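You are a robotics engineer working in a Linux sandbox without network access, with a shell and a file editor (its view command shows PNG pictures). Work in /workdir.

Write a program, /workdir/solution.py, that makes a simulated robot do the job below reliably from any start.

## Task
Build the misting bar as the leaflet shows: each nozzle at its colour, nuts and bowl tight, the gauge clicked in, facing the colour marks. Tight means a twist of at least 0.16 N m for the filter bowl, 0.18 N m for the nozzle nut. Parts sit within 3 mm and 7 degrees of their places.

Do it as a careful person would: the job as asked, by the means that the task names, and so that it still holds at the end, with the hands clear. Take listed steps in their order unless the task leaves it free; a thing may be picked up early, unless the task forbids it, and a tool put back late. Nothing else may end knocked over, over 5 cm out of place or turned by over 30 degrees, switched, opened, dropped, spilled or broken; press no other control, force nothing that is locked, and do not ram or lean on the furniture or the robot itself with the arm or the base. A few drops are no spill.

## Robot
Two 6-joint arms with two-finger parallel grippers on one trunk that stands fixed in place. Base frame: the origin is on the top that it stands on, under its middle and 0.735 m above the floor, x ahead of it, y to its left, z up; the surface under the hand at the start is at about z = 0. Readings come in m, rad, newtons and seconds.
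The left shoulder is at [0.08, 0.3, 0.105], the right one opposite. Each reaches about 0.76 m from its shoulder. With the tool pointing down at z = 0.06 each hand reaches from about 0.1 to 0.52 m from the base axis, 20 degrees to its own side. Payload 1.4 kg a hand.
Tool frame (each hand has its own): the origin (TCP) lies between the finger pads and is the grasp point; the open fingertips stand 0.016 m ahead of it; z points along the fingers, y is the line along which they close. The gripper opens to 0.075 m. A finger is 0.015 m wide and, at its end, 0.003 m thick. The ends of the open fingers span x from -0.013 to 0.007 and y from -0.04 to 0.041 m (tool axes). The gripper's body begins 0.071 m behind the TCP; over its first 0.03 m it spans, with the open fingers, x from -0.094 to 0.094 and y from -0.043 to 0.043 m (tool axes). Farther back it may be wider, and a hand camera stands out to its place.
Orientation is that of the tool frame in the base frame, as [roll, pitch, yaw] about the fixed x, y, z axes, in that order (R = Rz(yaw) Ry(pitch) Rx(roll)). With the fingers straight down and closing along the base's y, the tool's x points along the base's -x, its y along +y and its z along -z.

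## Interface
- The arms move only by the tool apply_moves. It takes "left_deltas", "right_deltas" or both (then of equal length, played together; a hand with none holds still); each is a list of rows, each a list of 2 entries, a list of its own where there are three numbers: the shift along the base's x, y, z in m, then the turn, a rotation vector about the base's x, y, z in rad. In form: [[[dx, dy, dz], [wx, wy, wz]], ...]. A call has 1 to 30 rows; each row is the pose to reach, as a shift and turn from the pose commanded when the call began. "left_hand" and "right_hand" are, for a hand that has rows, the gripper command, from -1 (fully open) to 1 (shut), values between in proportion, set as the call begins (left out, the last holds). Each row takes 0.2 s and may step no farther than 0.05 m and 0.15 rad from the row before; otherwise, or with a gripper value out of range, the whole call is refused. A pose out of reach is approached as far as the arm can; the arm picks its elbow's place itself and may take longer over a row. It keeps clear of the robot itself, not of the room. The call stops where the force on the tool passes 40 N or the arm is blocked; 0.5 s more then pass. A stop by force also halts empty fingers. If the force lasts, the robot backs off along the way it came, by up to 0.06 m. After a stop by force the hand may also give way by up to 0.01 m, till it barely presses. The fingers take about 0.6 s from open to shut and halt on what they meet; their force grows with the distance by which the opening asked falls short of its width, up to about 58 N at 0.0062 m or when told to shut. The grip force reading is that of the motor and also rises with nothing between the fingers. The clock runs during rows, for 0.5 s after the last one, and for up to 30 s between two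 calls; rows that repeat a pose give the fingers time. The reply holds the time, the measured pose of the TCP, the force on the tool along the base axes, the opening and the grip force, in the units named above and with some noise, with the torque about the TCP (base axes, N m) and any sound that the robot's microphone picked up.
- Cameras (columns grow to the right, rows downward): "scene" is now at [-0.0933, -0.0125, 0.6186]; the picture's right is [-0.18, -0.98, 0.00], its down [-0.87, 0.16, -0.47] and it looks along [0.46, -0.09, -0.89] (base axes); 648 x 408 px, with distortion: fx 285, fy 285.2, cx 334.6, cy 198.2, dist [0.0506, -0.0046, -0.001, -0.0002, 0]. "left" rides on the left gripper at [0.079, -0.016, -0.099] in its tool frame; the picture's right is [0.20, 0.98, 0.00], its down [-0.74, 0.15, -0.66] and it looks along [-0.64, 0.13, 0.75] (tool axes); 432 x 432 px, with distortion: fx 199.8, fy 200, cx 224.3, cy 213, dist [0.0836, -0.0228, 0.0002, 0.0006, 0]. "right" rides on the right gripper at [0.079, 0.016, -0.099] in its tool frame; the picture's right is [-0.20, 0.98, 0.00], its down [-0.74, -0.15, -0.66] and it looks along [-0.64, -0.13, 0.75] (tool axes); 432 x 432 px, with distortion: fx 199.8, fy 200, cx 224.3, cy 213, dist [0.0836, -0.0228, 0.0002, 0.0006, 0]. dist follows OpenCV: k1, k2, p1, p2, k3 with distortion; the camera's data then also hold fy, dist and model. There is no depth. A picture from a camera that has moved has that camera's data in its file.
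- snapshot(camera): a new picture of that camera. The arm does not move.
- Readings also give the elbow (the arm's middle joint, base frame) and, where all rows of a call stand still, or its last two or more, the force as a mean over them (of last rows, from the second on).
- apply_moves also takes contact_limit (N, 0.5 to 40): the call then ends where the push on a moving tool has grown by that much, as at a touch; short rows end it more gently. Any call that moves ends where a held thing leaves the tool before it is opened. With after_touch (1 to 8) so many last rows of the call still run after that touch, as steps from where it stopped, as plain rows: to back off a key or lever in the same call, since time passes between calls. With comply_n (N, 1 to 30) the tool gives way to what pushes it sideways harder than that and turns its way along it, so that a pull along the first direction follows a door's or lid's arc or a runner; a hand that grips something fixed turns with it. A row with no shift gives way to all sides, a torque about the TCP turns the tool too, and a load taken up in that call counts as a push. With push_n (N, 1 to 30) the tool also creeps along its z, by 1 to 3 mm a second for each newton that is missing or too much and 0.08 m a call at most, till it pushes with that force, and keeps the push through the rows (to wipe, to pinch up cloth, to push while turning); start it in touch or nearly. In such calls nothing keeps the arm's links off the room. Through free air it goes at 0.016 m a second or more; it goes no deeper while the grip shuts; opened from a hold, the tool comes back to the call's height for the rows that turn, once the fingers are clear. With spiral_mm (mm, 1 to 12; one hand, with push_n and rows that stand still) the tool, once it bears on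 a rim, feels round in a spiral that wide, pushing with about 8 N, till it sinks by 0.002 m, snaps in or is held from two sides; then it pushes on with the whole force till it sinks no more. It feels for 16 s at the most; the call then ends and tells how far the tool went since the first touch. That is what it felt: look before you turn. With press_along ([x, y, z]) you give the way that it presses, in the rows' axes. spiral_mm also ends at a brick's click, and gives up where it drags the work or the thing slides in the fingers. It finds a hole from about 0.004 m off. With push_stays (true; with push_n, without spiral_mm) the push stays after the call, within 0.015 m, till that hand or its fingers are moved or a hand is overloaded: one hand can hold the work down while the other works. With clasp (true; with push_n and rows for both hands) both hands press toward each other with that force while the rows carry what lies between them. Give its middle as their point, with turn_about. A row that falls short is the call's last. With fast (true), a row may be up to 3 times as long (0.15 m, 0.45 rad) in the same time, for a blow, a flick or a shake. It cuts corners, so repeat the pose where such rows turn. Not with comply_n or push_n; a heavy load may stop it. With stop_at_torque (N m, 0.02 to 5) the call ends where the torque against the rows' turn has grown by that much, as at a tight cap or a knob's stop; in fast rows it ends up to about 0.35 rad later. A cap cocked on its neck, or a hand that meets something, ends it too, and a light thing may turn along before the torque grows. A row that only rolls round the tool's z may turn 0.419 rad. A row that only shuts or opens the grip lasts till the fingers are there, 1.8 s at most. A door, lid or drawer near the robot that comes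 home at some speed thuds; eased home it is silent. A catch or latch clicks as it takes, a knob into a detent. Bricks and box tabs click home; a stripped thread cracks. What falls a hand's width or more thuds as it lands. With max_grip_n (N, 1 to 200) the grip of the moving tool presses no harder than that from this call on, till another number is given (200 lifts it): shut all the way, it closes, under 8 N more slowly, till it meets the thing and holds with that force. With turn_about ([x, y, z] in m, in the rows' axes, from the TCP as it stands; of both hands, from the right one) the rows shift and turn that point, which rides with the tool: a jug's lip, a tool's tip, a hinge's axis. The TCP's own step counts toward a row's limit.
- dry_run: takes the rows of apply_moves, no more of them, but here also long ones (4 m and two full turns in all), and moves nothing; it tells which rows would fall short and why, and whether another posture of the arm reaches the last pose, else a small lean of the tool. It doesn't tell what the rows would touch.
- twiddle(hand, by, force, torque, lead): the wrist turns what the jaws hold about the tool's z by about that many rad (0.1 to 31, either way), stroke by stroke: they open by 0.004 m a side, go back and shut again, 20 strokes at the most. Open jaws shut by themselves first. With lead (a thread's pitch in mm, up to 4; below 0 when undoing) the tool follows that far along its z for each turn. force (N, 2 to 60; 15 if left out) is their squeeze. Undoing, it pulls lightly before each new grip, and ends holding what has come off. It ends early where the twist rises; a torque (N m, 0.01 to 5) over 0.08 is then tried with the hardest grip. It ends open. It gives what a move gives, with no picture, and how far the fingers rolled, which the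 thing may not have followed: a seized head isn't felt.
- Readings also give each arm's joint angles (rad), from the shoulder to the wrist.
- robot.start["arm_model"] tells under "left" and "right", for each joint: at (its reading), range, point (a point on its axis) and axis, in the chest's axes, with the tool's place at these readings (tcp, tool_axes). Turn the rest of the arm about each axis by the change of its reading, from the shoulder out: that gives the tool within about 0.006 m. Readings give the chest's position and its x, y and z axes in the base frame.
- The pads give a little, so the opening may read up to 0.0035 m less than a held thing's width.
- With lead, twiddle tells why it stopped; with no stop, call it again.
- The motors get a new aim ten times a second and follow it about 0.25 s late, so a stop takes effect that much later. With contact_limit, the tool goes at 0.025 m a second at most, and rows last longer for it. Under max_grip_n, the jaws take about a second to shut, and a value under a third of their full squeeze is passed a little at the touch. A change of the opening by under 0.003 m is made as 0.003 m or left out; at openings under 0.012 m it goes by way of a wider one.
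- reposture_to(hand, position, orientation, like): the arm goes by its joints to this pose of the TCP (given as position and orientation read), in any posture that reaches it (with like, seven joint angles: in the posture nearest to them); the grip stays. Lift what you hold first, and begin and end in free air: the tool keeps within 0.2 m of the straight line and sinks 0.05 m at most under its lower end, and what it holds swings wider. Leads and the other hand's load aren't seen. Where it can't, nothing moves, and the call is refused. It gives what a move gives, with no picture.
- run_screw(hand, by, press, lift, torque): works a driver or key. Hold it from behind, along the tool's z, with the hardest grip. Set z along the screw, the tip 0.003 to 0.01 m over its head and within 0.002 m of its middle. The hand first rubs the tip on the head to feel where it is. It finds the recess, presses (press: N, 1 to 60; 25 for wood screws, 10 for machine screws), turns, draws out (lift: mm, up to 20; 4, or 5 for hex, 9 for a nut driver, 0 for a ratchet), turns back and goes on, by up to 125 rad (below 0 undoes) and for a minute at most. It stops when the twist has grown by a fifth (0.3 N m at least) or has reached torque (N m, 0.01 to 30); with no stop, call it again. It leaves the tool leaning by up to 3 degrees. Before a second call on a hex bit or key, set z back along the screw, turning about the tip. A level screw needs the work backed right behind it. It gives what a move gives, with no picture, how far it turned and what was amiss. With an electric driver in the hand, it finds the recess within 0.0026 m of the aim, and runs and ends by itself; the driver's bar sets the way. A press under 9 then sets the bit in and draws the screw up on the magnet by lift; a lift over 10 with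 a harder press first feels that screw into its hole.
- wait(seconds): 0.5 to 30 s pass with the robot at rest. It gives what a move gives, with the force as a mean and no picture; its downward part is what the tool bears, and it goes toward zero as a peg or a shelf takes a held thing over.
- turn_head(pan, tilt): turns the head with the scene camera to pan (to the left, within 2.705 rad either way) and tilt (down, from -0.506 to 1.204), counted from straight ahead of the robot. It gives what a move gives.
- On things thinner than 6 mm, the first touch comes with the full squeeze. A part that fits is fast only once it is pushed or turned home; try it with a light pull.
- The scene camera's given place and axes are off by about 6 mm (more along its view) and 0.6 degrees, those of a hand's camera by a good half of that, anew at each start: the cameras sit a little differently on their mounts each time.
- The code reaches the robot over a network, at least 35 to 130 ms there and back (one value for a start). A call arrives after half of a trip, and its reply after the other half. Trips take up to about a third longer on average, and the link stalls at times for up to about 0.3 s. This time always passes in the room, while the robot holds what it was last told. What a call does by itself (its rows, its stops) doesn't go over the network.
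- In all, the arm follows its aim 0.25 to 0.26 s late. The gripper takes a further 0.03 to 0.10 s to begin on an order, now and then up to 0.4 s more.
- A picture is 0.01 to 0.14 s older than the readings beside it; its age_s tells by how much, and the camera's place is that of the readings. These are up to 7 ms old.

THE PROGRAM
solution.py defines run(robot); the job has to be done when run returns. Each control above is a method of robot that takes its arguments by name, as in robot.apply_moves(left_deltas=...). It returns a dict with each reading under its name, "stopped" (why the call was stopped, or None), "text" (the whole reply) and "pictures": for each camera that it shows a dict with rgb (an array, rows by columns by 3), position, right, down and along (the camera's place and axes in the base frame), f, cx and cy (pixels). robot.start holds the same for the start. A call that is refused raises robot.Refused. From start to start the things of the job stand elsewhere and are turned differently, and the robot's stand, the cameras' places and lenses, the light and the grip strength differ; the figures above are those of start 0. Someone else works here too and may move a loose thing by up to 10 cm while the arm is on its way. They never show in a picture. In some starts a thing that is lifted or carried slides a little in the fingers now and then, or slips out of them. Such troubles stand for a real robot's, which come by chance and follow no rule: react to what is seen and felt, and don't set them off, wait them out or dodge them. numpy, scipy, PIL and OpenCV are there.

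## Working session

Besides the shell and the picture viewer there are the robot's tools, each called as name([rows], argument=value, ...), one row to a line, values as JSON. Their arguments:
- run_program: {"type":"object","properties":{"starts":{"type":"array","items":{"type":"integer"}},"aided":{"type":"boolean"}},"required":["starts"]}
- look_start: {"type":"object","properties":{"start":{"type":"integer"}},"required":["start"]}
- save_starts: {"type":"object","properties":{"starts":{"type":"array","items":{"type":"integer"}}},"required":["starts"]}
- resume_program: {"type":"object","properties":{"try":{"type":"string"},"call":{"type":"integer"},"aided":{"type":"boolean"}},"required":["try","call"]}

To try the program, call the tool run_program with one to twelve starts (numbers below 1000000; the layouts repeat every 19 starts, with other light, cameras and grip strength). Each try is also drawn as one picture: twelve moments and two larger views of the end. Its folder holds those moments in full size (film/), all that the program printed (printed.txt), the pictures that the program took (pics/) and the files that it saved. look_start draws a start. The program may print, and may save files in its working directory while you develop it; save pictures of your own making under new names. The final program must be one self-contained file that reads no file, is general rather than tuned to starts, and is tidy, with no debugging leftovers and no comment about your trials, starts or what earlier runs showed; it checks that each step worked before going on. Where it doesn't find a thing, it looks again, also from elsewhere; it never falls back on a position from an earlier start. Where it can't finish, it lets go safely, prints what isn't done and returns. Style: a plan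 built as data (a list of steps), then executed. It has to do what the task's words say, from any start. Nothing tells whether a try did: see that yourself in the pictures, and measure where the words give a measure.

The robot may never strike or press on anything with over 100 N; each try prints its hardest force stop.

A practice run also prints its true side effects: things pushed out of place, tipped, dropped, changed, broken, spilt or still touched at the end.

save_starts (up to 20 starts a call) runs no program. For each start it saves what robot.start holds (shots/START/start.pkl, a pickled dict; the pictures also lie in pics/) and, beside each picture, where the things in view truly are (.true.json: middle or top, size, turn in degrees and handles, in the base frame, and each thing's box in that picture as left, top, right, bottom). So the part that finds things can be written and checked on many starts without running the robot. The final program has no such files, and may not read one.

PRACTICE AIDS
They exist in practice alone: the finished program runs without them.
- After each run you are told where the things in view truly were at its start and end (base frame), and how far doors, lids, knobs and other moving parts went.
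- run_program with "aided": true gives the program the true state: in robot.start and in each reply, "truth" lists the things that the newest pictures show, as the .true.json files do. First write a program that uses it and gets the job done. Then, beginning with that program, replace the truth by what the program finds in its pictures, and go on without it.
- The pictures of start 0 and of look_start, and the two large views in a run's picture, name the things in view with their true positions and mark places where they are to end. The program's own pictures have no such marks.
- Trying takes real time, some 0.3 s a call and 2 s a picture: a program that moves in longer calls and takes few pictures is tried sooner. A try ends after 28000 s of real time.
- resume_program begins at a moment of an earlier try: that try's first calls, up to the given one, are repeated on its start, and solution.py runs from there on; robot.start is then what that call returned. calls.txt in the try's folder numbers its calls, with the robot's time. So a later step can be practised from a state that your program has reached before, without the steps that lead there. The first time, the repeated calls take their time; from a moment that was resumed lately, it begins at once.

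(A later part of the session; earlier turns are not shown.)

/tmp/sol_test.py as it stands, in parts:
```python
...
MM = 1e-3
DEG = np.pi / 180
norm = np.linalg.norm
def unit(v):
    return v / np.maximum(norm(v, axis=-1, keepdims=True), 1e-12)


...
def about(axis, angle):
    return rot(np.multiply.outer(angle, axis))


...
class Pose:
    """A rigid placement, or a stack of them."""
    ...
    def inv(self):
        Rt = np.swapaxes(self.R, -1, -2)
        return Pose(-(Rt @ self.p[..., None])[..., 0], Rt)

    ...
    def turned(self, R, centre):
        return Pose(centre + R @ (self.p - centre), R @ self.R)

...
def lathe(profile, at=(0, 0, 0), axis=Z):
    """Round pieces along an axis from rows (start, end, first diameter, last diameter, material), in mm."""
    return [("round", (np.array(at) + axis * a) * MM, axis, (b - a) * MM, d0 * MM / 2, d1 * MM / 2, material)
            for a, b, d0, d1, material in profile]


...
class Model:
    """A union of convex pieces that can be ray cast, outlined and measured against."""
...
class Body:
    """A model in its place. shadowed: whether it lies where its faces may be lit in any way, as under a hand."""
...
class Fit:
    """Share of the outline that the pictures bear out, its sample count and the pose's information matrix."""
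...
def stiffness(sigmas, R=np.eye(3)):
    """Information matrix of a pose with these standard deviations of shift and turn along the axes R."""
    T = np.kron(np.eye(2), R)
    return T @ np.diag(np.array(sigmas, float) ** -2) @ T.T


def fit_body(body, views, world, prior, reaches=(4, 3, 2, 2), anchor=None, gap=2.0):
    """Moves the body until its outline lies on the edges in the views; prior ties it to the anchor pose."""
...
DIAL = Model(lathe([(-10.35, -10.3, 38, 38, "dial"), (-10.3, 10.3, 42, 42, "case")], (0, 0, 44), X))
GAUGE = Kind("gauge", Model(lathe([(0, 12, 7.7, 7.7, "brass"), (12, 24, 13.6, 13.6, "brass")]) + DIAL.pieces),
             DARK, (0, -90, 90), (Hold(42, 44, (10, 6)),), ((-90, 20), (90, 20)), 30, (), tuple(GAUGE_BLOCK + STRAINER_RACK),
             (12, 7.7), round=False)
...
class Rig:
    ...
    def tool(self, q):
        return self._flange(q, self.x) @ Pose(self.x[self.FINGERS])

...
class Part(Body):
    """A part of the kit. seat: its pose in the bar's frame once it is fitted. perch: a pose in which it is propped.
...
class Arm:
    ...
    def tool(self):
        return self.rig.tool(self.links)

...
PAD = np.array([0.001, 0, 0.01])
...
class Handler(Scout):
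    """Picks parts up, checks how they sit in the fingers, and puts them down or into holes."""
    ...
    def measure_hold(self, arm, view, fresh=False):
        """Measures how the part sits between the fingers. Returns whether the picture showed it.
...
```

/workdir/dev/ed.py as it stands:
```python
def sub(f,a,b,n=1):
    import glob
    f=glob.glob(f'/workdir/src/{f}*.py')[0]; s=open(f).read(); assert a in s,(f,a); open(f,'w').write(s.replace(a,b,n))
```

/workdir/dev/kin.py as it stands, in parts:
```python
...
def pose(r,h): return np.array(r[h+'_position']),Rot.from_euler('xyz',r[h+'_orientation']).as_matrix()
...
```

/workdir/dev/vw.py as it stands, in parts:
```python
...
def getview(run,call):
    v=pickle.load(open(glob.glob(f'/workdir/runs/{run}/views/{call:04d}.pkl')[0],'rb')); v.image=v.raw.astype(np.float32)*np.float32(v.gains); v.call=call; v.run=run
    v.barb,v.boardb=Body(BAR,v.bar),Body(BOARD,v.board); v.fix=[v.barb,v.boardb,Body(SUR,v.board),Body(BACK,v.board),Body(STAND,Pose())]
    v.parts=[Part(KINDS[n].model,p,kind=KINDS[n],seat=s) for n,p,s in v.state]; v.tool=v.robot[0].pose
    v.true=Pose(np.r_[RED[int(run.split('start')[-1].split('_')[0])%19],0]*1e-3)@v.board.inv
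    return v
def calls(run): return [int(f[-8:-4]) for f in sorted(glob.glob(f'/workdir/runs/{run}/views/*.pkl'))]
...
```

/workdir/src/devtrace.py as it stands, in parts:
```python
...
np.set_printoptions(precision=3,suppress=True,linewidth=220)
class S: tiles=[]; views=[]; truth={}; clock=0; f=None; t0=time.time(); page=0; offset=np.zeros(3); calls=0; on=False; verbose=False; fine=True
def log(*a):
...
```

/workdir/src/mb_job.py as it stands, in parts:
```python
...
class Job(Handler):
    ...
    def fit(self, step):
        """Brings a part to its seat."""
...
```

```bash
cd /workdir; sed -n 95,351p src/m5_find.py
```

```text
        self._density = {}
        self.known = np.zeros(self.shape, np.float32)
        self.seen = view.inside(self.uv, 0)
        for m in np.unique(material):
            name, near = list(PALETTE)[m], cv2.dilate((material == m).astype(np.uint8), blur) > 0
            if name in ("unknown", "finger"):
                self.seen &= ~near
            else:
                self.known = np.maximum(self.known, near * self.density(name))

    def density(self, name):
        if name not in self._density:
            mean, spread = np.float32(LOOKS[name][:3]), np.float32(LOOKS[name][3:])
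            off = (((self.features - mean) / spread) ** 2).sum(-1)
            also = self.density(ALSO_LIKE[name]) if name in ALSO_LIKE else 0
            self._density[name] = np.maximum((1 + off / 8) ** -5.5 / spread.prod(), also)
        return self._density[name]

    def evidence(self, m):
        """From -1, where the picture shows what was known already, to 1, where it shows this material instead."""
        ratio = (self.density(list(PALETTE)[m]) + STRAY) / (self.known + STRAY)
        return np.clip(np.log(ratio) / 2.5, -1, 1) * self.seen

    def sample_area(self, point):
        """What one sample covers at this point, in square millimetres."""
        return (self.stride * norm(point - self.view.pose.p) / self.view.focal[0] / MM) ** 2

    def paint(self, model, pose):
        """The model's material at each sample where it would show, else -1."""
        depth, piece, _ = model.cast(pose.inv(self.view.pose.p), self.rays @ pose.R)
        shows = depth.reshape(self.shape) < self.depth + 3 * MM
        return np.where(shows, model.material[piece].reshape(self.shape), -1)

    def match(self, model, pose):
        """Best summed evidence for the model near this pose, and the pose shifted there."""
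        paint = self.paint(model, pose)
        rows, columns = np.nonzero(paint >= 0)
        if len(rows) < 4:
            return -np.inf, pose
        cut = paint[rows.min():rows.max() + 1, columns.min():columns.max() + 1]
        total = sum(cv2.matchTemplate(self.evidence(m), np.float32(cut == m), cv2.TM_CCORR) for m in np.unique(cut[cut >= 0]))
        row, column = np.unravel_index(total.argmax(), total.shape)
        middle = pose(model.centre)
        uv = self.view.pixel(middle) + self.stride * np.array([column - columns.min(), row - rows.min()])
        return total.max(), pose.shifted(self.view.at_height(uv, middle[2]) - middle)

    def verdict(self, model, pose):
        """Summed evidence, the samples that show the model, and the share of its surroundings that look as expected."""
        paint = self.paint(model, pose)
        shows = (paint >= 0) & self.seen
        total = sum(self.evidence(m)[paint == m].sum() for m in np.unique(paint[shows]))
        grown = [cv2.dilate(np.uint8(paint >= 0), np.ones((n, n), np.uint8)) > 0 for n in (5, 11)]
        around = grown[1] & ~grown[0] & self.seen
        return total, shows.sum(), (self.known[around] > 3 * STRAY).mean() if around.any() else 1.0


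@dataclass(eq=False)
class Part(Body):
    """A part of the kit. seat: its pose in the bar's frame once it is fitted. perch: a pose in which it is propped.
    fast: whether it is screwed tight or clicked in. sure: how well the pictures bear it out, 1 being enough.
    worth: how much of them it explains."""
    kind: Kind = None
    sure: float = 0.0
    worth: float = 0.0
    seat: Pose = None
    perch: Pose = None
    fast: bool = False

    @property
    def middle(self):
        return self.pose(self.model.centre)

    @property
    def tip(self):
        return angle_between(self.pose.axis, Z)

    @property
    def leaning(self):
        return 20 * DEG < self.tip < 55 * DEG


def patch_around(view, world, middle, radius, samples=15):
    half = radius * view.focal[0] / max((middle - view.pose.p) @ view.pose.R[:, 2], 0.05)
    return Patch(view, world, view.pixel(middle), (half, half), max(half / samples, 1.0))


def exposure(view, part, world):
    """Share of the part that the view shows unhidden, leaving out a stem that may stand in a hole."""
    points = part.model.points[::5]
    points = part.pose(points[points[:, 2] >= part.kind.stem[0] * MM - 1e-6] if part.tip < 25 * DEG else points)
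    ahead = (points - view.pose.p) @ view.pose.R[:, 2] > 0.04
    depth = view.cast([b for b in world if b is not part] + view.robot, unit(points - view.pose.p))[0]
    return (ahead & view.inside(view.pixel(points), 4) & (depth > norm(points - view.pose.p, axis=1) - 6 * MM)).mean()


def judge(part, views, world):
    """Evidence for the part in square millimetres, its mean per sample, and how ordinary its surroundings look."""
    others = [b for b in world if b is not part]
    area = total = count = 0
    ordinary = []
    for view in views:
        patch = patch_around(view, others, part.middle, 1.5 * part.model.girth)
        evidence, shown, around = patch.verdict(part.model, part.pose)
        area += evidence * patch.sample_area(part.middle)
        total, count = total + evidence, count + shown
        ordinary.append(around)
    return area / len(views), total / max(count, 8), np.mean(ordinary)


def presence(part, fit, views, world):
    """How well edges and colours together bear out a part where one is expected; about 0.4 divides yes from no."""
    return fit.quality + 0.5 * judge(part, views, world)[1]


class Finder:
    """Tells which loose part lies at a place and how, given the ground that it may rest on."""

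    def __init__(self, ground, board):
        self.ground, self.board = ground, board

    def sockets(self, kind):
        """Where the foot of such a part is when it stands in one of its holes on the board."""
        return self.board.pose((np.reshape(kind.sockets, (-1, 4))[:, :3] - kind.stem[0] * Z) * MM)

    def socketed(self, part):
        """If the part stands in one of its holes, its upright pose there and how firmly to believe in that."""
        upright = part.pose.turned(turn_onto(part.pose.axis, Z), part.middle)
        for place, (*_, bore) in zip(self.sockets(part.kind), part.kind.sockets):
            loose = bore - part.kind.stem[1] > 3
            if part.tip < (24 if loose else 12) * DEG and min(norm((place - p)[:2]) for p in (upright.p, part.pose.p)) < 6 * MM:
                lean = 0.06 if part.kind.round or not loose else 0.2
                return Pose(place, upright.R), (0.002, 0.002, 0.0015, lean, lean, 0.5)
        return None

    def rest_of(self, part):
        """The nearest pose in which the part could be at rest, and how firmly to believe in it."""
        pose = part.pose
        if part.perch:
            return part.perch, (0.002, 0.002, 0.002, 0.06, 0.06, 0.5)
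        if socketed := self.socketed(part):
            return socketed
        if part.tip < 5 * DEG:
            upright = pose.turned(turn_onto(pose.axis, Z), part.middle)
            return self.ground.settled(part.model, upright), (0.004, 0.004, 0.0015, 0.03, 0.03, 0.5)
        lying = min((about(Y, tip * DEG)[2] for tip in part.kind.rests), key=lambda up: abs(up[2] - pose.axis[2])
                    - (not part.kind.round) * up @ pose.R[2])
        if part.kind.round:
            lying = np.r_[unit(pose.R[2, :2]) * abs(lying[0]), lying[2]]
        if angle_between(lying, pose.R[2]) < 12 * DEG:
            pose = pose.turned(turn_onto(pose.R @ lying, Z), part.middle)
            return self.ground.settled(part.model, pose), (0.004, 0.004, 0.0018, 0.05, 0.05, 0.3)
        return self.ground.settled(part.model, pose), (0.004, 0.004, 0.002, 0.12, 0.12, 0.3)

    def refine(self, part, views, world, reaches=((6, 4), (3, 2), (2,))):
        for reach in reaches:
            anchor, sigmas = self.rest_of(part)
            fit = fit_body(part, views, world, stiffness(sigmas), reach, anchor)
        return fit

    def turn_stem(self, pose, patches):
        """Turns the gauge about its dial until its stem lies on brass. Returns the square millimetres that bear
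        that out, and the pose."""
        def tried(angle):
            turned = pose.turned(about(pose.R[:, 0], angle * DEG), pose(DIAL.centre))
            if angle and turned.p[2] < self.ground.under(turned.p) - 0.002:
                return -np.inf, turned
            return sum(patch.evidence(brass)[patch.paint(GAUGE.model, turned) == brass].sum() * patch.sample_area(turned.p)
                       for patch in patches) - 8 * bool(angle), turned

        brass = MATERIAL["brass"]
        for angles in (range(0, 360, 18), (0, -9, 9)):
            area, pose = max(map(tried, angles), key=lambda found: found[0])
        return area, pose

    def guesses(self, kind, patch, middle):
        """For each way of resting, the best matching poses of this kind around a point seen in the patch."""
        def lying(R):
            place = middle
            for _ in range(2):
                pose = self.ground.settled(model, Pose(place - R @ model.centre, R))
                place = view.at_height(view.pixel(middle), pose(model.centre)[2])
            return patch.match(model, pose.shifted(place - pose(model.centre)))

        def best_turn(match, rest, symmetric):
            best = max((match(about(Z, yaw * DEG) @ rest) for yaw in range(0, 1 if symmetric else 360, 30)), key=lambda m: m[0])
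            for step in () if symmetric else (15 * DEG, 7.5 * DEG):
                best = max([best] + [match(about(Z, yaw) @ best[1].R) for yaw in (-step, step)], key=lambda m: m[0])
            return best

        view, model = patch.view, kind.model if kind.round else DIAL
        for tip in kind.rests + (-72, 72) * (not kind.round):
            rest = about(Y, tip * DEG)
            score, pose = best_turn(lying, rest, abs(rest[2, 2 if kind.round else 0]) > 0.99)
            area, pose = (0, pose) if kind.round or score < 3 else self.turn_stem(pose, [patch])
            yield score + area / patch.sample_area(middle), pose
        for socket in self.sockets(kind):
            centre = socket + kind.model.centre
            if norm(view.at_height(view.pixel(middle), centre[2]) - centre) < 0.02 + 0.01 * (not kind.round):
                yield best_turn(lambda R: patch.match(kind.model, Pose(socket, R)), np.eye(3), kind.round)

    def follow_up(self, part, view, world, reach=0.012):
        """Finds a known part again near where it was."""
        score, pose = patch_around(view, world, part.middle, part.model.girth + reach, 40).match(part.model, part.pose)
        if score > 3 and not part.perch:
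            part.pose = pose
        self.appraise(part, [view], world)

    def appraise(self, part, views, world):
        """Fits the part to the views that show it, and sets how sure it is and its worth."""
        usable = [view for view in views if exposure(view, part, world) > 0.65]
        part.sure = part.worth = 0.0
        if not usable:
            return
        fit, most = self.refine(part, usable, world), np.inf
        if part.kind is GAUGE and not (part.perch or self.socketed(part)):
            others = [body for body in world if body is not part]
            stem, part.pose = self.turn_stem(part.pose, [patch_around(view, others, part.pose(DIAL.centre), 0.052, 30)
                                                         for view in usable])
            fit, most = self.refine(part, usable, world, ((3, 2), (2,))), 0.85 + stem / 250
            fit.quality += np.clip(stem / len(usable) / 900, 0, 0.2)
        area, mean, ordinary = judge(part, usable, world)
        part.sure = min(fit.quality / (0.42 if len(usable) > 1 else 0.52), mean / 0.35, ordinary / 0.55, most)
        log("   app", part.kind.name, mm(part.middle), round(part.tip / DEG), len(usable), np.round([area, mean, ordinary, fit.quality], 2)) if S.verbose else 0  # dev
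        if part.sure > 0.7:
            part.worth = fit.quality * np.sqrt(max(area, 0) * fit.count / len(usable)) * (0.85 if part.leaning else 1)

    def identify(self, kinds, middle, views, world, reach=0.008):
        """The part of one of these kinds that best explains the views near a point, or None."""
        patch = patch_around(views[0], world, middle, 1.5 * max(k.model.girth for k in kinds) + reach, 24)
        guesses = sorted(((score, kind, pose) for kind in kinds for score, pose in self.guesses(kind, patch, middle)),
                         key=lambda g: -g[0])
        parts = [Part(kind.model, pose, kind=kind) for score, kind, pose in guesses[:6] if score > max(0.55 * guesses[0][0], 3)]
        for part in parts:
            self.appraise(part, views, world)
        return max((part for part in parts if part.worth), key=lambda part: part.worth, default=None)

    def blobs(self, kinds, view, world):
        """Places where the view shows something new in the colours of these kinds, with the kinds that may be there."""
        size = np.array(view.image.shape[1::-1])
        patch = Patch(view, world, size / 2, size / 2 - 2, 2.0)
        place = view.pose.p + patch.rays.reshape(*patch.shape, 3) * patch.depth[..., None]
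        within = (patch.depth < 0.8) & (place[..., 0] > -0.12) & (place[..., 0] < 0.7) & (abs(place[..., 1]) < 0.8)
        groups = {}
        for kind in kinds:
            groups.setdefault(kind.shade, []).append(kind)
        found = []
        for shade, group in groups.items():
            new = np.uint8(within & (np.max([patch.evidence(MATERIAL[name]) for name in shade], 0) > 0.6))
            count, labels, stats, centres = cv2.connectedComponentsWithStats(
                cv2.morphologyEx(new, cv2.MORPH_OPEN, np.ones((2, 2), np.uint8)))
            for i in range(1, count):
                uv = patch.uv[0, 0] + patch.stride * (centres[i] - 0.5)
                depth = np.median(patch.depth[labels == i])
                area = stats[i, cv2.CC_STAT_AREA] * (patch.stride * depth / view.focal[0] / MM) ** 2
                if 50 < area < 9000:
                    found.append((area, view.pose.p + view.ray(uv) * (depth - 15 * MM), group))
        return [f[1:] for f in sorted(found, key=lambda f: -f[0])]
```

```bash
cd /workdir; n=$(grep -n "not in its place" runs/021_start88/log.txt | head -1 | cut -d: -f1); tail -n +$n runs/021_start88/log.txt | grep -v "  sink\|sight\|\] cal " | cut -c1-200 | head -50; cat src/m9_scout*
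```

```text
[849 1682s c145] !!! the gauge is not in its place
[849 1682s c145] ===== gauge clicked in, facing the marks
[851 1685s c146] inspect 1 -0.28 [-0.1 -0.3  5.2] True gauge [375.8  51.3 100.6] tip 1 | err [-1.2 11.3  4.6] tilt 3 yaw -90.0 true [377.  40.  96.]
[853 1688s c148] inspect 2 -0.38 [-0.2 -0.4  4.8] True gauge [375.7  51.1 100.3] tip 1 | err [-1.3 11.1  4.3] tilt 3 yaw -90.0 true [377.  40.  96.]
[853 1688s c148] missing ['gauge'] 0
[855 1695s c149] missing ['gauge'] 0
[857 1698s c149] missing ['gauge'] 0
[860 1707s c149] missing ['gauge'] 0
[862 1711s c150] missing ['gauge'] 0
[864 1716s c151] missing ['gauge'] 0
[866 1722s c151] missing ['gauge'] 0
[868 1725s c151] missing ['gauge'] 0
[870 1730s c151] missing ['gauge'] 0
[873 1738s c153] found 0.85 gauge [531.7 -54.6  14.9] tip 89 | err [-3.3 22.4 -0.1] tilt 83 yaw 26.0 true [535. -77.  15.]
[873 1738s c153] missing ['gauge'] 1
[875 1741s c154] missing ['gauge'] 0
[877 1747s c154] missing ['gauge'] 0
[880 1757s c155] missing ['gauge'] 0
[882 1760s c155] missing ['gauge'] 0
[884 1766s c155] missing ['gauge'] 0
[886 1770s c156] missing ['gauge'] 0
[888 1772s c156] missing ['gauge'] 0
[890 1775s c156] missing ['gauge'] 0
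[892 1778s c156] missing ['gauge'] 0
[894 1781s c157] missing ['gauge'] 0
[897 1789s c157] !!! the gauge is nowhere to be seen
[897 1789s c157] ===== gauge clicked in, facing the marks
[900 1797s c158] inspect 1 -0.44 [-0.3  0.   4.1] True gauge [375.5  52.1  99.6] tip 0 | err [-1.5 12.1  3.6] tilt 3 yaw -90.0 true [377.  40.  96.]
[903 1807s c161] inspect 2 -0.41 [ 0.2 -0.2  1.2] True gauge [376.5  51.8  96.7] tip 1 | err [-0.5 11.8  0.7] tilt 3 yaw -90.0 true [377.  40.  96.]
[903 1807s c161] missing ['gauge'] 0
[905 1815s c161] missing ['gauge'] 0
[907 1820s c162] missing ['gauge'] 0
[910 1828s c162] missing ['gauge'] 0
[912 1833s c162] missing ['gauge'] 0
[914 1836s c163] missing ['gauge'] 0
[916 1839s c163] missing ['gauge'] 0
[918 1842s c165] found 0.72 gauge [533.6 -55.5  20.2] tip 89 | err [-1.4 21.5  5.2] tilt 83 yaw 26.0 true [535. -77.  15.]
[918 1842s c165] missing ['gauge'] 1
[920 1850s c166] missing ['gauge'] 0
[922 1858s c166] missing ['gauge'] 0
[924 1860s c166] missing ['gauge'] 0
[926 1864s c167] missing ['gauge'] 0
[928 1867s c167] missing ['gauge'] 0
[930 1870s c169] found 0.85 gauge [535.4 -55.7  14.6] tip 83 | err [ 0.4 21.3 -0.4] tilt 83 yaw 26.0 true [535. -77.  15.]
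[930 1870s c169] missing ['gauge'] 1
[932 1878s c170] missing ['gauge'] 0
[934 1886s c170] missing ['gauge'] 0
[937 1895s c171] missing ['gauge'] 0
[939 1901s c172] missing ['gauge'] 0
[941 1906s c172] missing ['gauge'] 0
from m8_bench import *  # dev

# ---------------------------------------------------------------- moving about and looking for things

class Scout:
    """Takes the hands from place to place and to where their cameras show what is needed."""

    def __init__(self, robot):
        self.robot = robot
        self.arms = left, right = [Arm(robot, hand) for hand in SIDE]
        left.other, right.other = right, left
        self.bench, self.planner = Bench(robot, self.arms), Planner(self.arms)
        self.lookouts = self.planner.lookouts
        S.bench = self.bench  # dev

    @staticmethod
    def load(arm):
        return arm.in_hand(arm.part.model.points[::2]) if arm.part else None

    def go(self, arm, goal, width=None):
        """Takes the arm to these joint angles by a clear way. Returns whether there was one."""
        if not arm.aim_known:
            arm.anchor()
        route = self.planner.route(arm, goal, max(width or 0, arm.width), self.bench.terrain(), self.load(arm))
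        if route is not None:
            arm.follow(route, 0.9, width=width)
        return route is not None

    def retire(self, arm, postures=()):
        """Raises the arm out of the way, and most of all out of the way of these postures of the other arm.
        Returns whether it could."""
        apart = np.min([self.planner.apart(arm, HOMES, q) for q in [arm.other.q, *postures]], 0)
        room = self.planner.room(arm, HOMES, arm.width, self.bench.terrain(), self.load(arm), True)
        order = np.argsort(-np.minimum(apart, 0.1), kind="stable")
        return any(abs(arm.q - HOMES[i]).max() < 0.05 or room[i] > 0.002 and self.go(arm, HOMES[i]) for i in order)

    def make_way(self, arm, postures, distance=0.08):
        """Sends the other arm aside if it is nearer than this to any of these postures of the arm."""
        if self.planner.apart(arm, postures, arm.other.q).min() < distance:
            self.retire(arm.other, postures)

    def travel(self, arm, goal, width=None):
        """Takes the arm to these joint angles, after sending the other arm aside if need be."""
        for distance in (0.08, np.inf):
            self.make_way(arm, np.linspace(arm.q, goal, 7), distance)
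            if self.go(arm, goal, width):
                return
        raise Setback(f"no clear way for the {arm.hand} arm")

    def look_from_best(self, worths):
        """Takes a picture from the clear lookout that is worth most, less the way there; None if there is none."""
        offers, most = [], max(worth.max() for worth in worths.values())
        for arm, worth in worths.items():
            q = self.lookouts[arm]
            score = worth - 0.06 * most * abs(q - arm.q).max(1)
            order = np.argsort(-score)[:200]
            room = self.planner.room(arm, q[order], arm.OPEN, self.bench.terrain())
            offers += [(score[i], arm, q[i]) for i in order[(room > 0.016) & (worth[order] > 0)][:2]]
        for _, arm, q in sorted(offers, key=lambda offer: -offer[0]):
            try:
                self.travel(arm, q, arm.OPEN)
                return self.bench.look(arm)
            except Setback as setback:
                print(setback)
        return None

    def look_at(self, point, unlike=(), arms=None):
        """A close picture of a point, from another side than these views."""
        worths = {}
        for arm in arms or self.arms:
            cameras = arm.rig.camera(self.lookouts[arm])
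            worths[arm] = self.bench.sharpness(arm, cameras, point[None])[:, 0] * (1.3 - 2 * norm(cameras.p - point, axis=1))
            for view in unlike:
                worths[arm] *= np.clip(angle_between(cameras.p - point, view.pose.p - point) / (45 * DEG), 0.05, 1)
        return self.look_from_best(worths)

    def spot_bar(self):
        """The bar and its marks as the head sees them, after moving the arms and the head if need be."""
        found = find_bar(self.bench.overview())
        for pan, tilt in ((0, 1.1), (0.45, 1.0), (-0.3, 1.0), (0.2, 0.85)):
            if found:
                break
            for arm in self.arms:
                if self.bench.bar:
                    self.retire(arm)
                else:
                    arm.anchor(HOMES[0])
            self.robot.turn_head(pan=pan, tilt=tilt)
            found = find_bar(self.bench.overview())
        if not found:
            raise Setback("the bar is not in sight", bar_moved=True)
        log("bar", mm(found[0].pose.p), rotvec(found[0].pose.R) / DEG, found[1])  # dev
        return found

    def follow_bar(self):
        """Finds the bar again on its board, first from the head and then from close by."""
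        bench, views = self.bench, []
        for arm in self.arms:
            self.retire(arm)
        bench.move_bar(self.spot_bar()[0].pose)
        for _ in range(2):
            views += filter(None, [self.look_at(bench.bar.pose(np.array([-0.02, 0, 0.05])), views,
                                                [arm for arm in self.arms if not arm.part])])
        bar = Body(bench.bar.model, bench.bar.pose)
        fit = fit_body(bar, views, bench.world(), stiffness([0.01, 0.01, 1e-5, 1e-4, 1e-4, 0.1]), (14, 10, 6, 4, 3, 2))
        if fit.quality > 0.45:
            bench.move_bar(bar.pose)

    def ground(self):
        """Points all over the table where a part may lie, and how likely each is."""
        grid = np.array(list(itertools.product(range(-400, 200, 30), range(-470, 510, 30), [15]))) * MM
        ground = self.bench.board.pose(grid)
        free = Terrain(self.bench.fixtures).under(ground) < 0.03
        return ground[free], np.where((grid[free, 0] > -0.26) & (abs(grid[free, 1]) < 0.48), 1.0, 0.15)

    def shown(self, view, ground):
        """How well the view shows each point of the ground."""
        rays = ground - view.pose.p
        open_ = view.cast(self.bench.world() + view.robot, unit(rays))[0] > norm(rays, axis=1) - 0.015
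        return self.bench.sharpness(view.arm, view.pose[None], ground)[0] * open_

    def novelty(self, arm, views):
        """How unlike the postures of these views each lookout is."""
        novelty = np.ones(len(self.lookouts[arm]))
        for view in views:
            if view.arm is arm:
                off = (self.lookouts[arm] - view.links) / [0.6, 0.8, 0.8, 0.6, 0.5, 1.2]
                novelty *= 1 - 0.9 * np.exp(-(off**2).sum(1))
        return novelty

    def survey(self):
        """Calibrates each arm on the bar, then looks over the whole bench for the parts."""
        bench = self.bench
        bench.lay_out(*self.spot_bar())
        for arm in self.arms:
            arm.sightings.clear()
        along_bar = bench.bar.pose(np.array(list(itertools.product((-35, 10), range(-190, 190, 30), [50]))) * MM)
        views, (ground, unseen) = [], self.ground()
        for arm in self.arms:
            q = self.lookouts[arm]
            cameras, height = arm.rig.camera(q), forward(arm.hand, q).p[:, 2]
            of_bar, of_ground = (bench.sharpness(arm, cameras, points) for points in (along_bar, ground))
            own = np.clip(0.6 + 4 * SIDE[arm.hand] * ground[:, 1], 0, 1)
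            for _ in range(14):
                if len(arm.sightings) < 5:
                    worth = of_bar.mean(1) * (height > (0.125 if arm.sightings else 0.17)) * self.novelty(arm, views)
                else:
                    worth = of_ground @ np.float32(unseen * own) * self.novelty(arm, views)
                    if worth.max() < 4:
                        break
                view = self.look_from_best({arm: worth})
                if view:
                    views.append(view)
                    bench.calibrate(arm, [view], 32 if len(arm.sightings) < 3 else 12)
                    unseen *= 1 - self.shown(view, ground)
            bench.calibrate(arm, [view for view in views if view.arm is arm])
            if len(arm.sightings) < 4:
                raise Setback(f"the {arm.hand} arm could not be calibrated")
            log("rig", arm.rig.x[:6] / DEG, mm(arm.rig.x[6:12]), arm.rig.x[12:15] / DEG, mm(arm.rig.x[15:18]))  # dev
        bench.fixtures[0].pose = Pose(np.mean([arm.rig.base for arm in self.arms], 0) * [0.7, 0.7, 0])
        self.search(KIT, ground, unseen, views, bench.discover(views), 10)
        bench.floor = 0.0

    def search(self, kinds, ground, unseen, views, doubtful, looks):
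        """Looks at doubtful finds and at the unseen ground until no part of these kinds is missing."""
        bench, examined = self.bench, []
        sight = functools.lru_cache(None)(lambda arm: bench.sharpness(arm, arm.rig.camera(self.lookouts[arm]), ground))
        for _ in range(looks):
            wanted = [kind for kind in bench.missing() if kind in kinds]
            log("missing", [k.name for k in wanted], len(doubtful))  # dev
            if not wanted:
                return
            doubtful = [part for part in doubtful
                        if part.kind in wanted and sum(norm(part.middle - place) < 0.02 for place in examined) < 3]
            if doubtful:
                examined.append(doubtful.pop(0).middle)
                view = self.look_at(examined[-1], bench.sides(examined[-1], views, bench.world())[:2])
            else:
                view = self.look_from_best({arm: sight(arm) @ np.float32(unseen) * self.novelty(arm, views)
                                            for arm in self.arms})
            if view:
                unseen = unseen * (1 - 0.9 * self.shown(view, ground))
                doubtful = bench.discover([view], views) + doubtful
                views = views[-20:] + [view]

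    def search_again(self, kind, place=None):
        """Looks for a part that has gone missing, first around the place where it was last seen."""
        ground, unseen = self.ground()
        if place is not None:
            unseen = unseen * (0.1 + 1 / (1 + (norm((ground - place)[:, :2], axis=1) / 0.09) ** 4))
        self.search([kind], ground, unseen, [], [], 20)
```

```bash
cd /workdir; cat src/m8_bench*
```

```text
from m7_plan import *  # dev
from devtrace import *  # dev

# ---------------------------------------------------------------- what the cameras tell of the bench

KIT = {SCREEN: 1, BOWL: 1, STRAINER: 4, NUT: 4, GAUGE: 1, **{kind: 1 for kind in NOZZLES.values()}}


def wood_gains(rgb):
    """Channel gains that give the board's wood its usual colour, or None if too little of it shows."""
    pixels = rgb[::4, ::4].reshape(-1, 3) + 1.0
    red, blue = np.log(pixels[:, 0] / pixels[:, 1]), np.log(pixels[:, 1] / pixels[:, 2])
    wood = (red > 0.13) & (red < 0.36) & (blue > 0.2) & (blue < 0.6) & (pixels[:, 1] > 60)
    return COLOURS[MATERIAL["wood"]] / np.median(pixels[wood], 0) if wood.sum() > 300 else None


def find_bar(view):
    """The bar and the colours of its marks from the filter's end on, found by the row of marks; or None."""
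    size = np.array(view.image.shape[1::-1])
    patch = Patch(view, [], size / 2, size / 2 - 2, 1.0)
    spots = []
    for colour in MARKS:
        count, _, stats, centres = cv2.connectedComponentsWithStats(np.uint8(patch.density(colour) > 8))
        spots += [(colour, view.at_height(patch.uv[0, 0] + centres[i], 19.4 * MM))
                  for i in range(1, count) if stats[i, cv2.CC_STAT_AREA] > 12]
    best, best_quality = None, 0.3
    for (_, first), (_, last) in itertools.permutations(spots, 2):
        if abs(norm(first - last) + PORT_Y[-1] * MM) > 0.015:
            continue
        places = np.linspace(first, last, 4)
        row = [min(spots, key=lambda s: norm(s[1] - place)) for place in places]
        marks = tuple(colour for colour, _ in row)
        if len(set(marks)) == 4 and norm(np.array([p for _, p in row]) - places, axis=1).max() < 0.012:
            R = about(Z, np.arctan2(-(first - last)[0], (first - last)[1]))
            bar = Body(bar_model(marks), Pose(places.mean(0) - R @ np.array([-35.4, np.mean(PORT_Y), 19.4]) * MM, R))
            fit = fit_body(bar, [view], [Body(board_model(), bar.pose)], stiffness([0.01, 0.01, 1e-5, 1e-4, 1e-4, 0.1]))
            if fit.quality > best_quality:
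                best, best_quality = (bar, marks), fit.quality
    return best


def prior_about(point, origin, sigmas, R):
    """Information matrix for a pose at origin whose standard deviations hold at another point, along the axes R."""
    lever = np.eye(6)
    lever[:3, 3:] = np.cross(np.eye(3), point - origin).T
    return lever.T @ stiffness(sigmas, R) @ lever


class Bench:
    """The fixed things, the loose parts, and the looking that keeps them up to date."""

    def __init__(self, robot, arms):
        self.robot, self.arms = robot, arms
        self.gains = {camera: [] for camera in ("scene", *SIDE)}
        self.parts, self.fixtures, self.backdrop = [], [Body(stand_model(), Pose())], []
        self.bar = self.board = self.marks = self.landmark = self.finder = None
        self.hunches, self.floor, self.looks = [], 0.075, 0
        self._terrain = None, None
        self.lenses = {arm: self.view(arm.hand, robot.start["pictures"][arm.hand]) for arm in arms}

    def view(self, camera, picture):
        gains = wood_gains(picture["rgb"])
        if gains is not None and len(self.gains[camera]) < 15:
            self.gains[camera].append(gains)
        return View(picture, np.median(self.gains[camera], 0) if self.gains[camera] else 1.0)

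    def lay_out(self, bar, marks):
        self.bar, self.marks, self.board = bar, marks, Body(board_model(), bar.pose)
        self.fixtures[1:] = [bar, self.board, Body(surroundings_model(), bar.pose)]
        self.backdrop = [Body(backdrop_model(), bar.pose)]
        self.move_bar(bar.pose)

    def move_bar(self, pose):
        """Sets the bar's pose, and with it the poses of the parts on it."""
        self.bar.pose = pose
        fitted = [part for part in self.parts if part.seat]
        for part in fitted:
            part.pose = pose @ part.seat
        pieces = self.board.model.pieces + self.bar.model.pieces_at(self.board.pose.inv @ pose)
        self.landmark = Body(Model(pieces), self.board.pose)
        self.finder = Finder(Terrain([self.board, self.bar] + fitted), self.board)

    def world(self, but=None):
        return self.fixtures + self.backdrop + [part for part in self.parts if part is not but]

    def terrain(self, but=None):
        bodies = [body for body in self.world(but) if body not in self.backdrop]
        key = [self.floor] + [(body, body.pose) for body in bodies]
        if key != self._terrain[0]:
            corner = self.board.pose(np.array([TABLE_X[1], TABLE_Y[1], 0]) * MM)
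            self._terrain = key, Terrain(bodies, [(corner, normal) for normal in self.board.pose.R.T[:2]], self.floor)
        return self._terrain[1]

    def overview(self):
        """A picture from the head."""
        view = self.view("scene", self.robot.snapshot(camera="scene")["pictures"]["scene"])
        view.robot = [Body(limb_model(arm.hand, arm.q, True), Pose()) for arm in self.arms]
        return view

    def look(self, arm):
        """A picture from a hand, with the camera's pose as the calibration has it."""
        view = self.view(arm.hand, self.robot.snapshot(camera=arm.hand)["pictures"][arm.hand])
        q = inverse(arm.hand, view.pose @ arm.rig.mount.inv)
        if abs(q - arm.q).max() < 0.02:
            arm.q = q
        self.looks += 1
        view.arm, view.links, view.number = arm, arm.links, self.looks
        view.robot = [Body(hand_model(arm.width), Pose())] + [
            Body(limb_model(each.hand, each.rig.true(each.q), each is not arm), Pose(each.rig.base)) for each in self.arms]
        self.seat(view)
        keep(view)  # dev
        return view

    @staticmethod
    def seat(view):
        view.pose, view.robot[0].pose = view.arm.rig.camera(view.links), view.arm.rig.tool(view.links)

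    def sight_fingers(self, view):
        arm, fingers = view.arm, view.robot[0]
        anchor = fingers.pose
        if not arm.finger_sightings:
            shift, middle = view.best_shift(fingers, [self.landmark], 10)
            fingers.pose = anchor.shifted((view.ray(middle + shift) - view.ray(middle)) * 0.125)
        fit = fit_body(fingers, [view], [self.landmark], stiffness([0.003] * 3 + [0.002] * 3), anchor=anchor)
        if fit.quality > 0.5:
            R = view.pose.R
            arm.finger_sightings[view.number] = view.pose.inv(fingers.pose.p), R.T @ fit.information[:3, :3] @ R

    def calibrate(self, arm, views, search=0, sigmas=(0.008,) * 3 + (0.05,) * 3):
        """Fits the arm's calibration to what its views show of the bar, the board and its own open fingers."""
        others = [b for b in self.world() if b not in (self.bar, self.board)]
        for view in views:
            self.seat(view)
            if self.floor:
                self.sight_fingers(view)
            fit = fit_camera(view, self.landmark, others, search, sigmas)
            arm.sightings.pop(view.number, None)
            if fit.quality > 0.4 and fit.count > 100:
                arm.sightings[view.number] = view.links, view.pose, fit.information
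            shot(view, [self.landmark], f"cal {fit.quality:.2f} {fit.count}")  # dev
        if arm.sightings:
            arm.rig.solve(list(arm.sightings.values()), list(arm.finger_sightings.values()))
            log("cal", arm.hand, f"{fit.quality:.2f}", fit.count, S.misses[-1:].round(1), len(S.misses), (S.misses > 5).sum(), S.misses.round(1) if len(views) > 1 else "")  # dev
        for view in views:
            self.seat(view)

    def sight(self, body, view, hiding=()):
        """The bar or the board as this view has it, which takes out what is left of the arm's errors; or None."""
        world = [b for b in self.world() if b not in (body, self.bar)] + list(hiding)
        for doubt, reaches in ((1, (6, 4, 3, 2)), (2, (16, 12, 8, 6, 4, 3, 2))):
            seen = Body((self.bar if body is self.bar else self.landmark).model, body.pose)
            sigmas = (0.002 * doubt, 0.002 * doubt, 0.001, 0.003, 0.003, 0.005 * doubt**2)
            fit = fit_body(seen, [view], world, prior_about(view.arm.tool.p, body.pose.p, sigmas, np.eye(3)), reaches, gap=3.0)
            point = body.pose.inv(view.arm.tool.p)  # dev
            log("   sight %.2f" % fit.quality, fit.count, mm(seen.pose(point) - body.pose(point)), (rotvec(seen.pose.R @ body.pose.R.T) / DEG).round(2))  # dev
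            if fit.quality > 0.44:
                return seen
        return None

    def sharpness(self, arm, cameras, points):
        """How well each camera pose would show each point, from 0 to 1."""
        lens = self.lenses[arm]
        if not lens.robot:
            lens.robot, lens.pose = [Body(hand_model(arm.OPEN), arm.rig.mount.inv)], Pose()
            grid = np.stack(np.meshgrid(*(np.arange(0, n, 4) for n in lens.image.shape[1::-1])), -1)
            free = lens.cast(lens.robot, lens.ray(grid.reshape(-1, 2)))[1].reshape(grid.shape[:2]) < 0
            lens.margin = cv2.distanceTransform(np.pad(np.uint8(free), 1), cv2.DIST_L2, 3)[1:-1, 1:-1]
        columns = []
        for some in np.array_split(points, len(points) // 40 + 1):
            local = cameras.inv(some)
            cell = np.clip(lens.pixel(local) / 4, 0, np.array(lens.margin.shape[::-1]) - 1).astype(int)
            far = norm(local, axis=-1)
            steep = (cameras.p[:, None, 2] - some[:, 2]) / far
            columns.append(np.float32(np.clip((lens.margin[cell[..., 1], cell[..., 0]] - 2) / 5, 0, 1)
                                      * np.clip((0.42 - far) / 0.2, 0, 1) * np.clip((steep - 0.35) / 0.35, 0, 1)))
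        return np.hstack(columns)

    def sides(self, middle, views, world):
        """The views that show a point clearly, the nearest first."""
        def clear(view):
            ray = middle - view.pose.p
            return (ray @ view.pose.axis > 0.05 and norm(ray) < 0.45 and view.inside(view.pixel(middle), 15)
                    and view.cast(world + view.robot, unit(ray)[None])[0][0] > norm(ray) - 0.012)
        return sorted(filter(clear, views), key=lambda view: norm(middle - view.pose.p))

    def missing(self):
        held = [arm.part for arm in self.arms if arm.part]
        return [kind for kind, count in KIT.items() if sum(p.kind is kind for p in self.parts + held) < count]

    def gone(self, part, view, shown):
        """Whether the view, which has to show this share of the part's place, has it empty. Forgets the part if so."""
        world = self.world() + [arm.part for arm in self.arms if arm.part is not None and arm is view.arm]
        if part.fast or norm(part.middle - view.pose.p) > 0.28 or exposure(view, part, world) < shown:
            return False
        evidence = judge(part, [view], world)[1]
        log("   there %.2f" % evidence, part.kind.name) if shown < 0.8 else 0  # dev
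        if evidence < (-0.6 if part.seat else -0.3):
            self.parts.remove(part)
            shot(view, [part], f"gone {evidence:.2f}", part.middle)  # dev
            compare(f"GONE {evidence:.2f}", part)  # dev
        return part not in self.parts

    def audit(self, view):
        """Forgets the parts that the view plainly shows to be gone, and looks in it for those that are missing."""
        for part in list(self.parts):
            self.gone(part, view, 0.8)
        if self.missing():
            self.discover([view])

    def vacant(self, point):
        """Whether neither a known part nor the robot's stand is at this point."""
        stand = self.fixtures[0]
        return (all(norm(point - part.middle) > 0.012 for part in self.parts)
                and stand.model.distance(stand.pose.inv(point)[None])[0] > 0.008)

    def borne_out(self, part):
        """Whether two earlier doubtful finds agree with this one."""
        alike = [other for other in self.hunches if other.kind is part.kind and norm(other.middle - part.middle) < 0.004
                 and abs(other.pose.axis @ part.pose.axis) > 0.97]
        enough = len(alike) > 1 and part.sure > 0.8
        self.hunches = [other for other in self.hunches if other not in alike] if enough else self.hunches + [part]
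        return enough

    def discover(self, views, earlier=()):
        """Adds the parts of the kit that are not yet known and that these views show. Returns the doubtful finds."""
        leads = [(norm(middle - view.pose.p) + 0.2 * (self.finder.ground.under(middle) > 0.015), view, middle, kinds)
                 for view in views for middle, kinds in self.finder.blobs(self.missing(), view, self.world())]
        tried, doubtful = [], []
        for _, view, middle, kinds in sorted(leads, key=lambda lead: lead[0]):
            kinds = [kind for kind in kinds if kind in self.missing()]
            if not kinds or sum(norm(middle - place) < 0.02 for place in tried) > 1:
                continue
            sides = self.sides(middle, [*views, *earlier], self.world())
            if view not in sides or any(part.model.distance(part.pose.inv(middle)[None])[0] < 0.004 for part in self.parts):
                continue
            tried.append(middle)
            part = self.finder.identify(kinds, middle, [view] + [v for v in sides if v is not view][:2], self.world())
            if part and self.vacant(part.middle):
                (self.parts if part.sure >= 1 or self.borne_out(part) else doubtful).append(part)
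                shot(view, [part], f"found {part.kind.name} {part.sure:.2f}", part.middle)  # dev
                compare(f"found {part.sure:.2f}", part)  # dev
        return sorted((part for part in doubtful if part.kind in self.missing()), key=lambda part: -part.sure)

    def spots(self, part, count):
        """Free places on the board for putting the part down, spread over the reach of both arms."""
        grid = self.board.pose(np.array(list(itertools.product(range(-160, 125, 20), range(-410, 395, 20), [9]))) * MM)
        disc = np.concatenate([r * about(Z, np.arange(20) * np.pi / 10)[:, :, 0] for r in np.linspace(0, 1, 7)])
        under = [self.terrain(part).under(grid[:, None] + disc * (part.model.girth + margin)) for margin in (0.008, 0.03)]
        reach = np.array([norm((grid - shoulder(hand))[:, :2], axis=1) for hand in SIDE])
        free = (under[0].min(1) > 0.008) & (under[1].max(1) < 0.01) & (abs(reach.min(0) - 0.28) < 0.1)
        grid, reach = grid[free], reach[:, free]
        if not len(grid):
            return grid
        chosen = [reach.max(0).argmin(), (norm(grid - part.middle, axis=1) + abs(reach.min(0) - 0.27)).argmin()]
        while len(chosen) < count:
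            chosen.append((norm(grid[:, None] - grid[chosen], axis=-1).min(1) - 0.15 * norm(grid - part.middle, axis=1)).argmax())
        return grid[chosen]

    def waystations(self, part):
        """Where the part may be put down on its way: first standing or in its holes, then lying."""
        kind, standing, lying = part.kind, [], []
        for (*mouth, bore), foot in zip(kind.sockets, self.finder.sockets(kind)):
            if all(norm((other.middle - foot)[:2]) > 0.02 for other in self.parts if other is not part):
                play = min((bore - kind.stem[1]) / 2, 2.2)
                hole = Hole(self.board, np.array(mouth) * MM, min(kind.stem[0], 11) * MM, play=play * MM)
                slack, cost = (0, 1.6) if play < 1.5 else (20 if kind.round else 10, 0.9)
                standing += [Station(Pose(foot, about(Z, yaw * DEG)), slack=slack * DEG, tilt=50 * DEG, cost=cost, hole=hole)
                             for yaw in range(0, 1 if kind.round else 360, 15)]
        for (tip, slack), (rank, spot) in itertools.product(kind.parkings, enumerate(self.spots(part, 8))):
            for yaw in range(0, 360 if tip else 1, 30) if rank < 3 or not tip else ():
                R = about(Z, yaw * DEG) @ about(Y, tip * DEG)
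                pose = self.finder.ground.settled(kind.model, Pose(spot - R @ kind.model.centre, R))
                (lying if tip else standing).append(Station(pose, slack=slack * DEG, cost=1.5 if tip else 0.8))
        return standing, lying
```

```bash
cd /workdir; python3 dev/mh.py base "021_*,019_*" gauge; python3 - <<'E'
import sys; sys.path.insert(0,'dev')
from ed import sub
sub('m3','''DIAL = Model(lathe([(-10.35, -10.3, 38, 38, "dial"), (-10.3, 10.3, 42, 42, "case")], (0, 0, 44), X))''',
'''DIAL = Model(lathe([(-10.35, -10.3, 38.1, 38.1, "dial"), (-10.3, -8.7, 38.2, 42, "case"), (-8.7, 9, 42, 42, "case"),
                    (9, 10.4, 42, 39.2, "case")], (0, 0, 43.8), X))''')
sub('m3','''(0, 12, 7.7, 7.7, "brass"), (12, 24, 13.6, 13.6, "brass")''','''(0, 12.5, 7.7, 7.7, "brass"), (12.5, 24, 13.3, 13.3, "brass")''')
E
python3 dev/mh.py m1 "021_*,019_*" gauge
```

```text
gauge 276 q 0.71 err med 2.5 >4: 31 >6: 9 tilt>7: 6 >15: 0 ray 1.6 +-1.8 t 0.27
[('98', 857, 'gau', 1, 0.3, 10, -9, 1), ('98', 874, 'gau', 0, 0.9, 7, 6, 1), ('98', 877, 'gau', 1, 0.65, 8, 8, 4), ('98', 880, 'gau', 2, 0.64, 7, 7, 4), ('98', 886, 'gau', 3, 0.64, 8, 7, 5), ('98', 892, 'gau', 4, 0.65, 8, 8, 5), ('98', 904, 'gau', 5, 0.58, 7, 7, 0), ('62', 768, 'gau', 0, 0.81, 6, 3, 0), ('73', 816, 'gau', 0, 0.79, 6, 5, 2)]
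gauge 276 q 0.82 err med 2.0 >4: 16 >6: 2 tilt>7: 0 >15: 0 ray 0.1 +-1.6 t 0.26
[('98', 857, 'gau', 1, 0.5, 10, -9, 1), ('98', 874, 'gau', 0, 0.73, 8, 6, 3)]
```

```bash
cd /workdir; python3 - <<'E'
import sys; sys.path.insert(0,'dev')
from ed import sub
sub('m2','''    """Share of the outline that the pictures bear out, its sample count and the pose's information matrix."""
    quality: float
    count: int
    information: np.ndarray
''','''    """Share of the outline that the pictures bear out, its sample count, the pose's information matrix,
    and for each sample its height on the body and how well it is borne out."""
    quality: float
    count: int
    information: np.ndarray
    heights: np.ndarray
    borne: np.ndarray
''')
sub('m2','''    return Fit((sure * (abs(miss) < 1)).sum() / max(len(miss), 1), len(miss), information)
''','''    borne, heights = sure * (abs(miss) < 1), np.concatenate([o.points[:, 2] for o in outlines])
    return Fit(borne.sum() / max(len(miss), 1), len(miss), information, heights, borne)
''')
sub('m2','''    back = np.linalg.inv(lever)
    return Fit(fit.quality, fit.count, back.T @ fit.information @ back)''','''    back = np.linalg.inv(lever)
    fit.information = back.T @ fit.information @ back
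    return fit''')
sub('ma','''            return fit.quality * min(fit.count / 40, 1), tool.inv @ body.pose
''','''            weights = 1 + S.w * (part.kind is GAUGE) * (fit.heights < 0.0235)
            return fit.borne @ weights / max(weights.sum(), 40), tool.inv @ body.pose
''')
E
sed -i 's/verbose=False; fine=True/verbose=False; fine=True; w=3/' src/devtrace.py
cat > dev/gs.py <<'E'
# gauge hold: recovery from a wrong skew
import sys; sys.path.insert(0,'/workdir/dev')
from vw import *
from multiprocessing import Pool
V=[]
for run in sorted(glob.glob('/workdir/runs/021_*')+glob.glob('/workdir/runs/019_*')):
    run=run.split('/')[-1]; W=[]
    for c in calls(run)[-45:]:
        v=getview(run,c)
        if v.held and v.held[0]=='gauge' and not (run.endswith('88') and c>807): W.append(v)
    V+=W[1::4]
def one(w):
    S.w=w; R=[]
    for v in V:
        def m(h,fresh=False,cl=.85):
            part=Part(GAUGE.model,Pose(),kind=GAUGE); arm=types.SimpleNamespace(part=part,in_hand=h,as_gripped=h,clearest=cl,tool=v.tool)
            Handler.measure_hold(types.SimpleNamespace(bench=types.SimpleNamespace(world=lambda:v.fix+v.parts)),arm,v,fresh); return arm.in_hand,S.q
        h,q=m(v.held[1]); row=[q,norm(h.p-v.held[1].p)/MM]
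        for a in (-16,-8,8,16):
            g,_=m(h.turned(about(h.R[:,0],a*DEG),h(DIAL.centre))); row.append(norm(g.p-h.p)/MM)
        R.append(row+[h.R[:,0]@unit(h.p-v.tool.inv(v.pose.p))>.3])
    R=np.array(R); F=R[:,-1]>0
    return f'w {w} '+' | '.join(f'n {k.sum()} q {R[k,0].mean():.2f} min {R[k,0].min():.2f} moved>3 {(R[k,1]>3).sum()} fail {(R[k,2:6]>2.5).sum(0)}' for k in (F,~F))
with Pool(2) as p: print('\n'.join(p.map(one,eval(sys.argv[1]))))
E
time python3 dev/gs.py "[0,3]"
```

```text
w 0 n 28 q 0.92 min 0.75 moved>3 2 fail [28 28 28 28] | n 54 q 0.76 min 0.54 moved>3 22 fail [30 36 43 30]
w 3 n 28 q 0.88 min 0.69 moved>3 2 fail [25  1  3 25] | n 54 q 0.78 min 0.53 moved>3 22 fail [26 38 43 27]
real	6m44.992s
user	10m52.980s
sys	0m0.433s
```

```bash
cd /workdir; sed -i 's/    V+=W\[1::4\]/    V+=[v for v in W if v.held[1].R[:,0]@unit(v.held[1].p-v.tool.inv(v.pose.p))>.3][::3]/; s/for k in (F,~F))/for k in (F,))/' dev/gs.py; time python3 dev/gs.py "[6,10]"
```

```text
w 6 n 41 q 0.80 min 0.57 moved>3 2 fail [39  2  2 36]
w 10 n 41 q 0.77 min 0.57 moved>3 3 fail [39  1  1 36]
real	4m40.017s
user	8m36.734s
sys	0m0.479s
```

```bash
cd /workdir; cat > /tmp/g3.py <<'E'
import sys; sys.path.insert(0,'/workdir/dev')
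from vw import *
T=[]
for run,c in (('021_start88',807),('021_start77',830),('021_start91',878)):
    v=getview(run,c); h=v.held[1]; tool=v.tool
    for a in (-16,-8,-4,0,4,8,16):
        g=h.turned(about(h.R[:,0],a*DEG),h(DIAL.centre)); body=Body(GAUGE.model,tool@g,shadowed=True)
        fit=fit_body(body,[v],v.fix+v.parts,stiffness((.003,)*3+(.08,)*3),(4,3,2,2),gap=1.5); k=fit.heights<.0235
        print(run,a,'%.2f %.2f'%(fit.borne[k].mean(),fit.borne[~k].mean()),k.sum(),(~k).sum(),mm((tool.inv@body.pose).p-h.p), mm(h(DIAL.centre)-PAD))
E
python3 /tmp/g3.py
```

```text
021_start88 -16 0.06 0.95 51 272 [  1.2 -12.5  -4.9] [-2.3  0.4 -3. ]
021_start88 -8 0.02 0.95 40 277 [ 1.5 -5.9 -3.3] [-2.3  0.4 -3. ]
021_start88 -4 0.80 0.95 45 282 [ 1.5 -0.9 -2.9] [-2.3  0.4 -3. ]
021_start88 0 0.79 0.96 44 282 [ 1.5 -0.8 -2.9] [-2.3  0.4 -3. ]
021_start88 4 0.63 0.94 45 283 [ 1.7 -0.2 -2.9] [-2.3  0.4 -3. ]
021_start88 8 0.00 0.94 43 288 [ 1.8  5.7 -3.1] [-2.3  0.4 -3. ]
021_start88 16 0.14 0.94 37 287 [ 1.7 10.4 -3.9] [-2.3  0.4 -3. ]
021_start77 -16 0.05 0.98 48 277 [ -1.3 -12.5  -2.1] [-1.  -0.2 -3.3]
021_start77 -8 0.00 0.98 49 278 [-0.7 -6.  -1. ] [-1.  -0.2 -3.3]
021_start77 -4 0.91 0.97 47 279 [-0.5  0.1 -0.7] [-1.  -0.2 -3.3]
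021_start77 0 0.93 0.97 46 279 [-0.5  0.2 -0.8] [-1.  -0.2 -3.3]
021_start77 4 0.93 0.97 46 278 [-0.5  0.3 -0.8] [-1.  -0.2 -3.3]
021_start77 8 0.13 0.98 49 276 [-0.6  5.2 -1.2] [-1.  -0.2 -3.3]
021_start77 16 0.04 0.98 54 277 [-1.2 12.  -2.6] [-1.  -0.2 -3.3]
021_start91 -16 0.03 0.97 43 262 [ -0.6 -12.1  -2.9] [-0.4  0.2 -5.2]
021_start91 -8 0.23 0.97 39 269 [-0.4 -4.4 -1.3] [-0.4  0.2 -5.2]
021_start91 -4 0.40 0.97 35 272 [-0.4 -1.6 -1.1] [-0.4  0.2 -5.2]
021_start91 0 0.39 0.98 36 271 [-0.4 -0.8 -1. ] [-0.4  0.2 -5.2]
021_start91 4 0.33 0.98 36 270 [-0.4  1.  -1. ] [-0.4  0.2 -5.2]
021_start91 8 0.00 0.97 36 270 [-0.5  6.  -1.3] [-0.4  0.2 -5.2]
021_start91 16 0.02 0.97 36 270 [-0.6 11.8 -2.4] [-0.4  0.2 -5.2]
```

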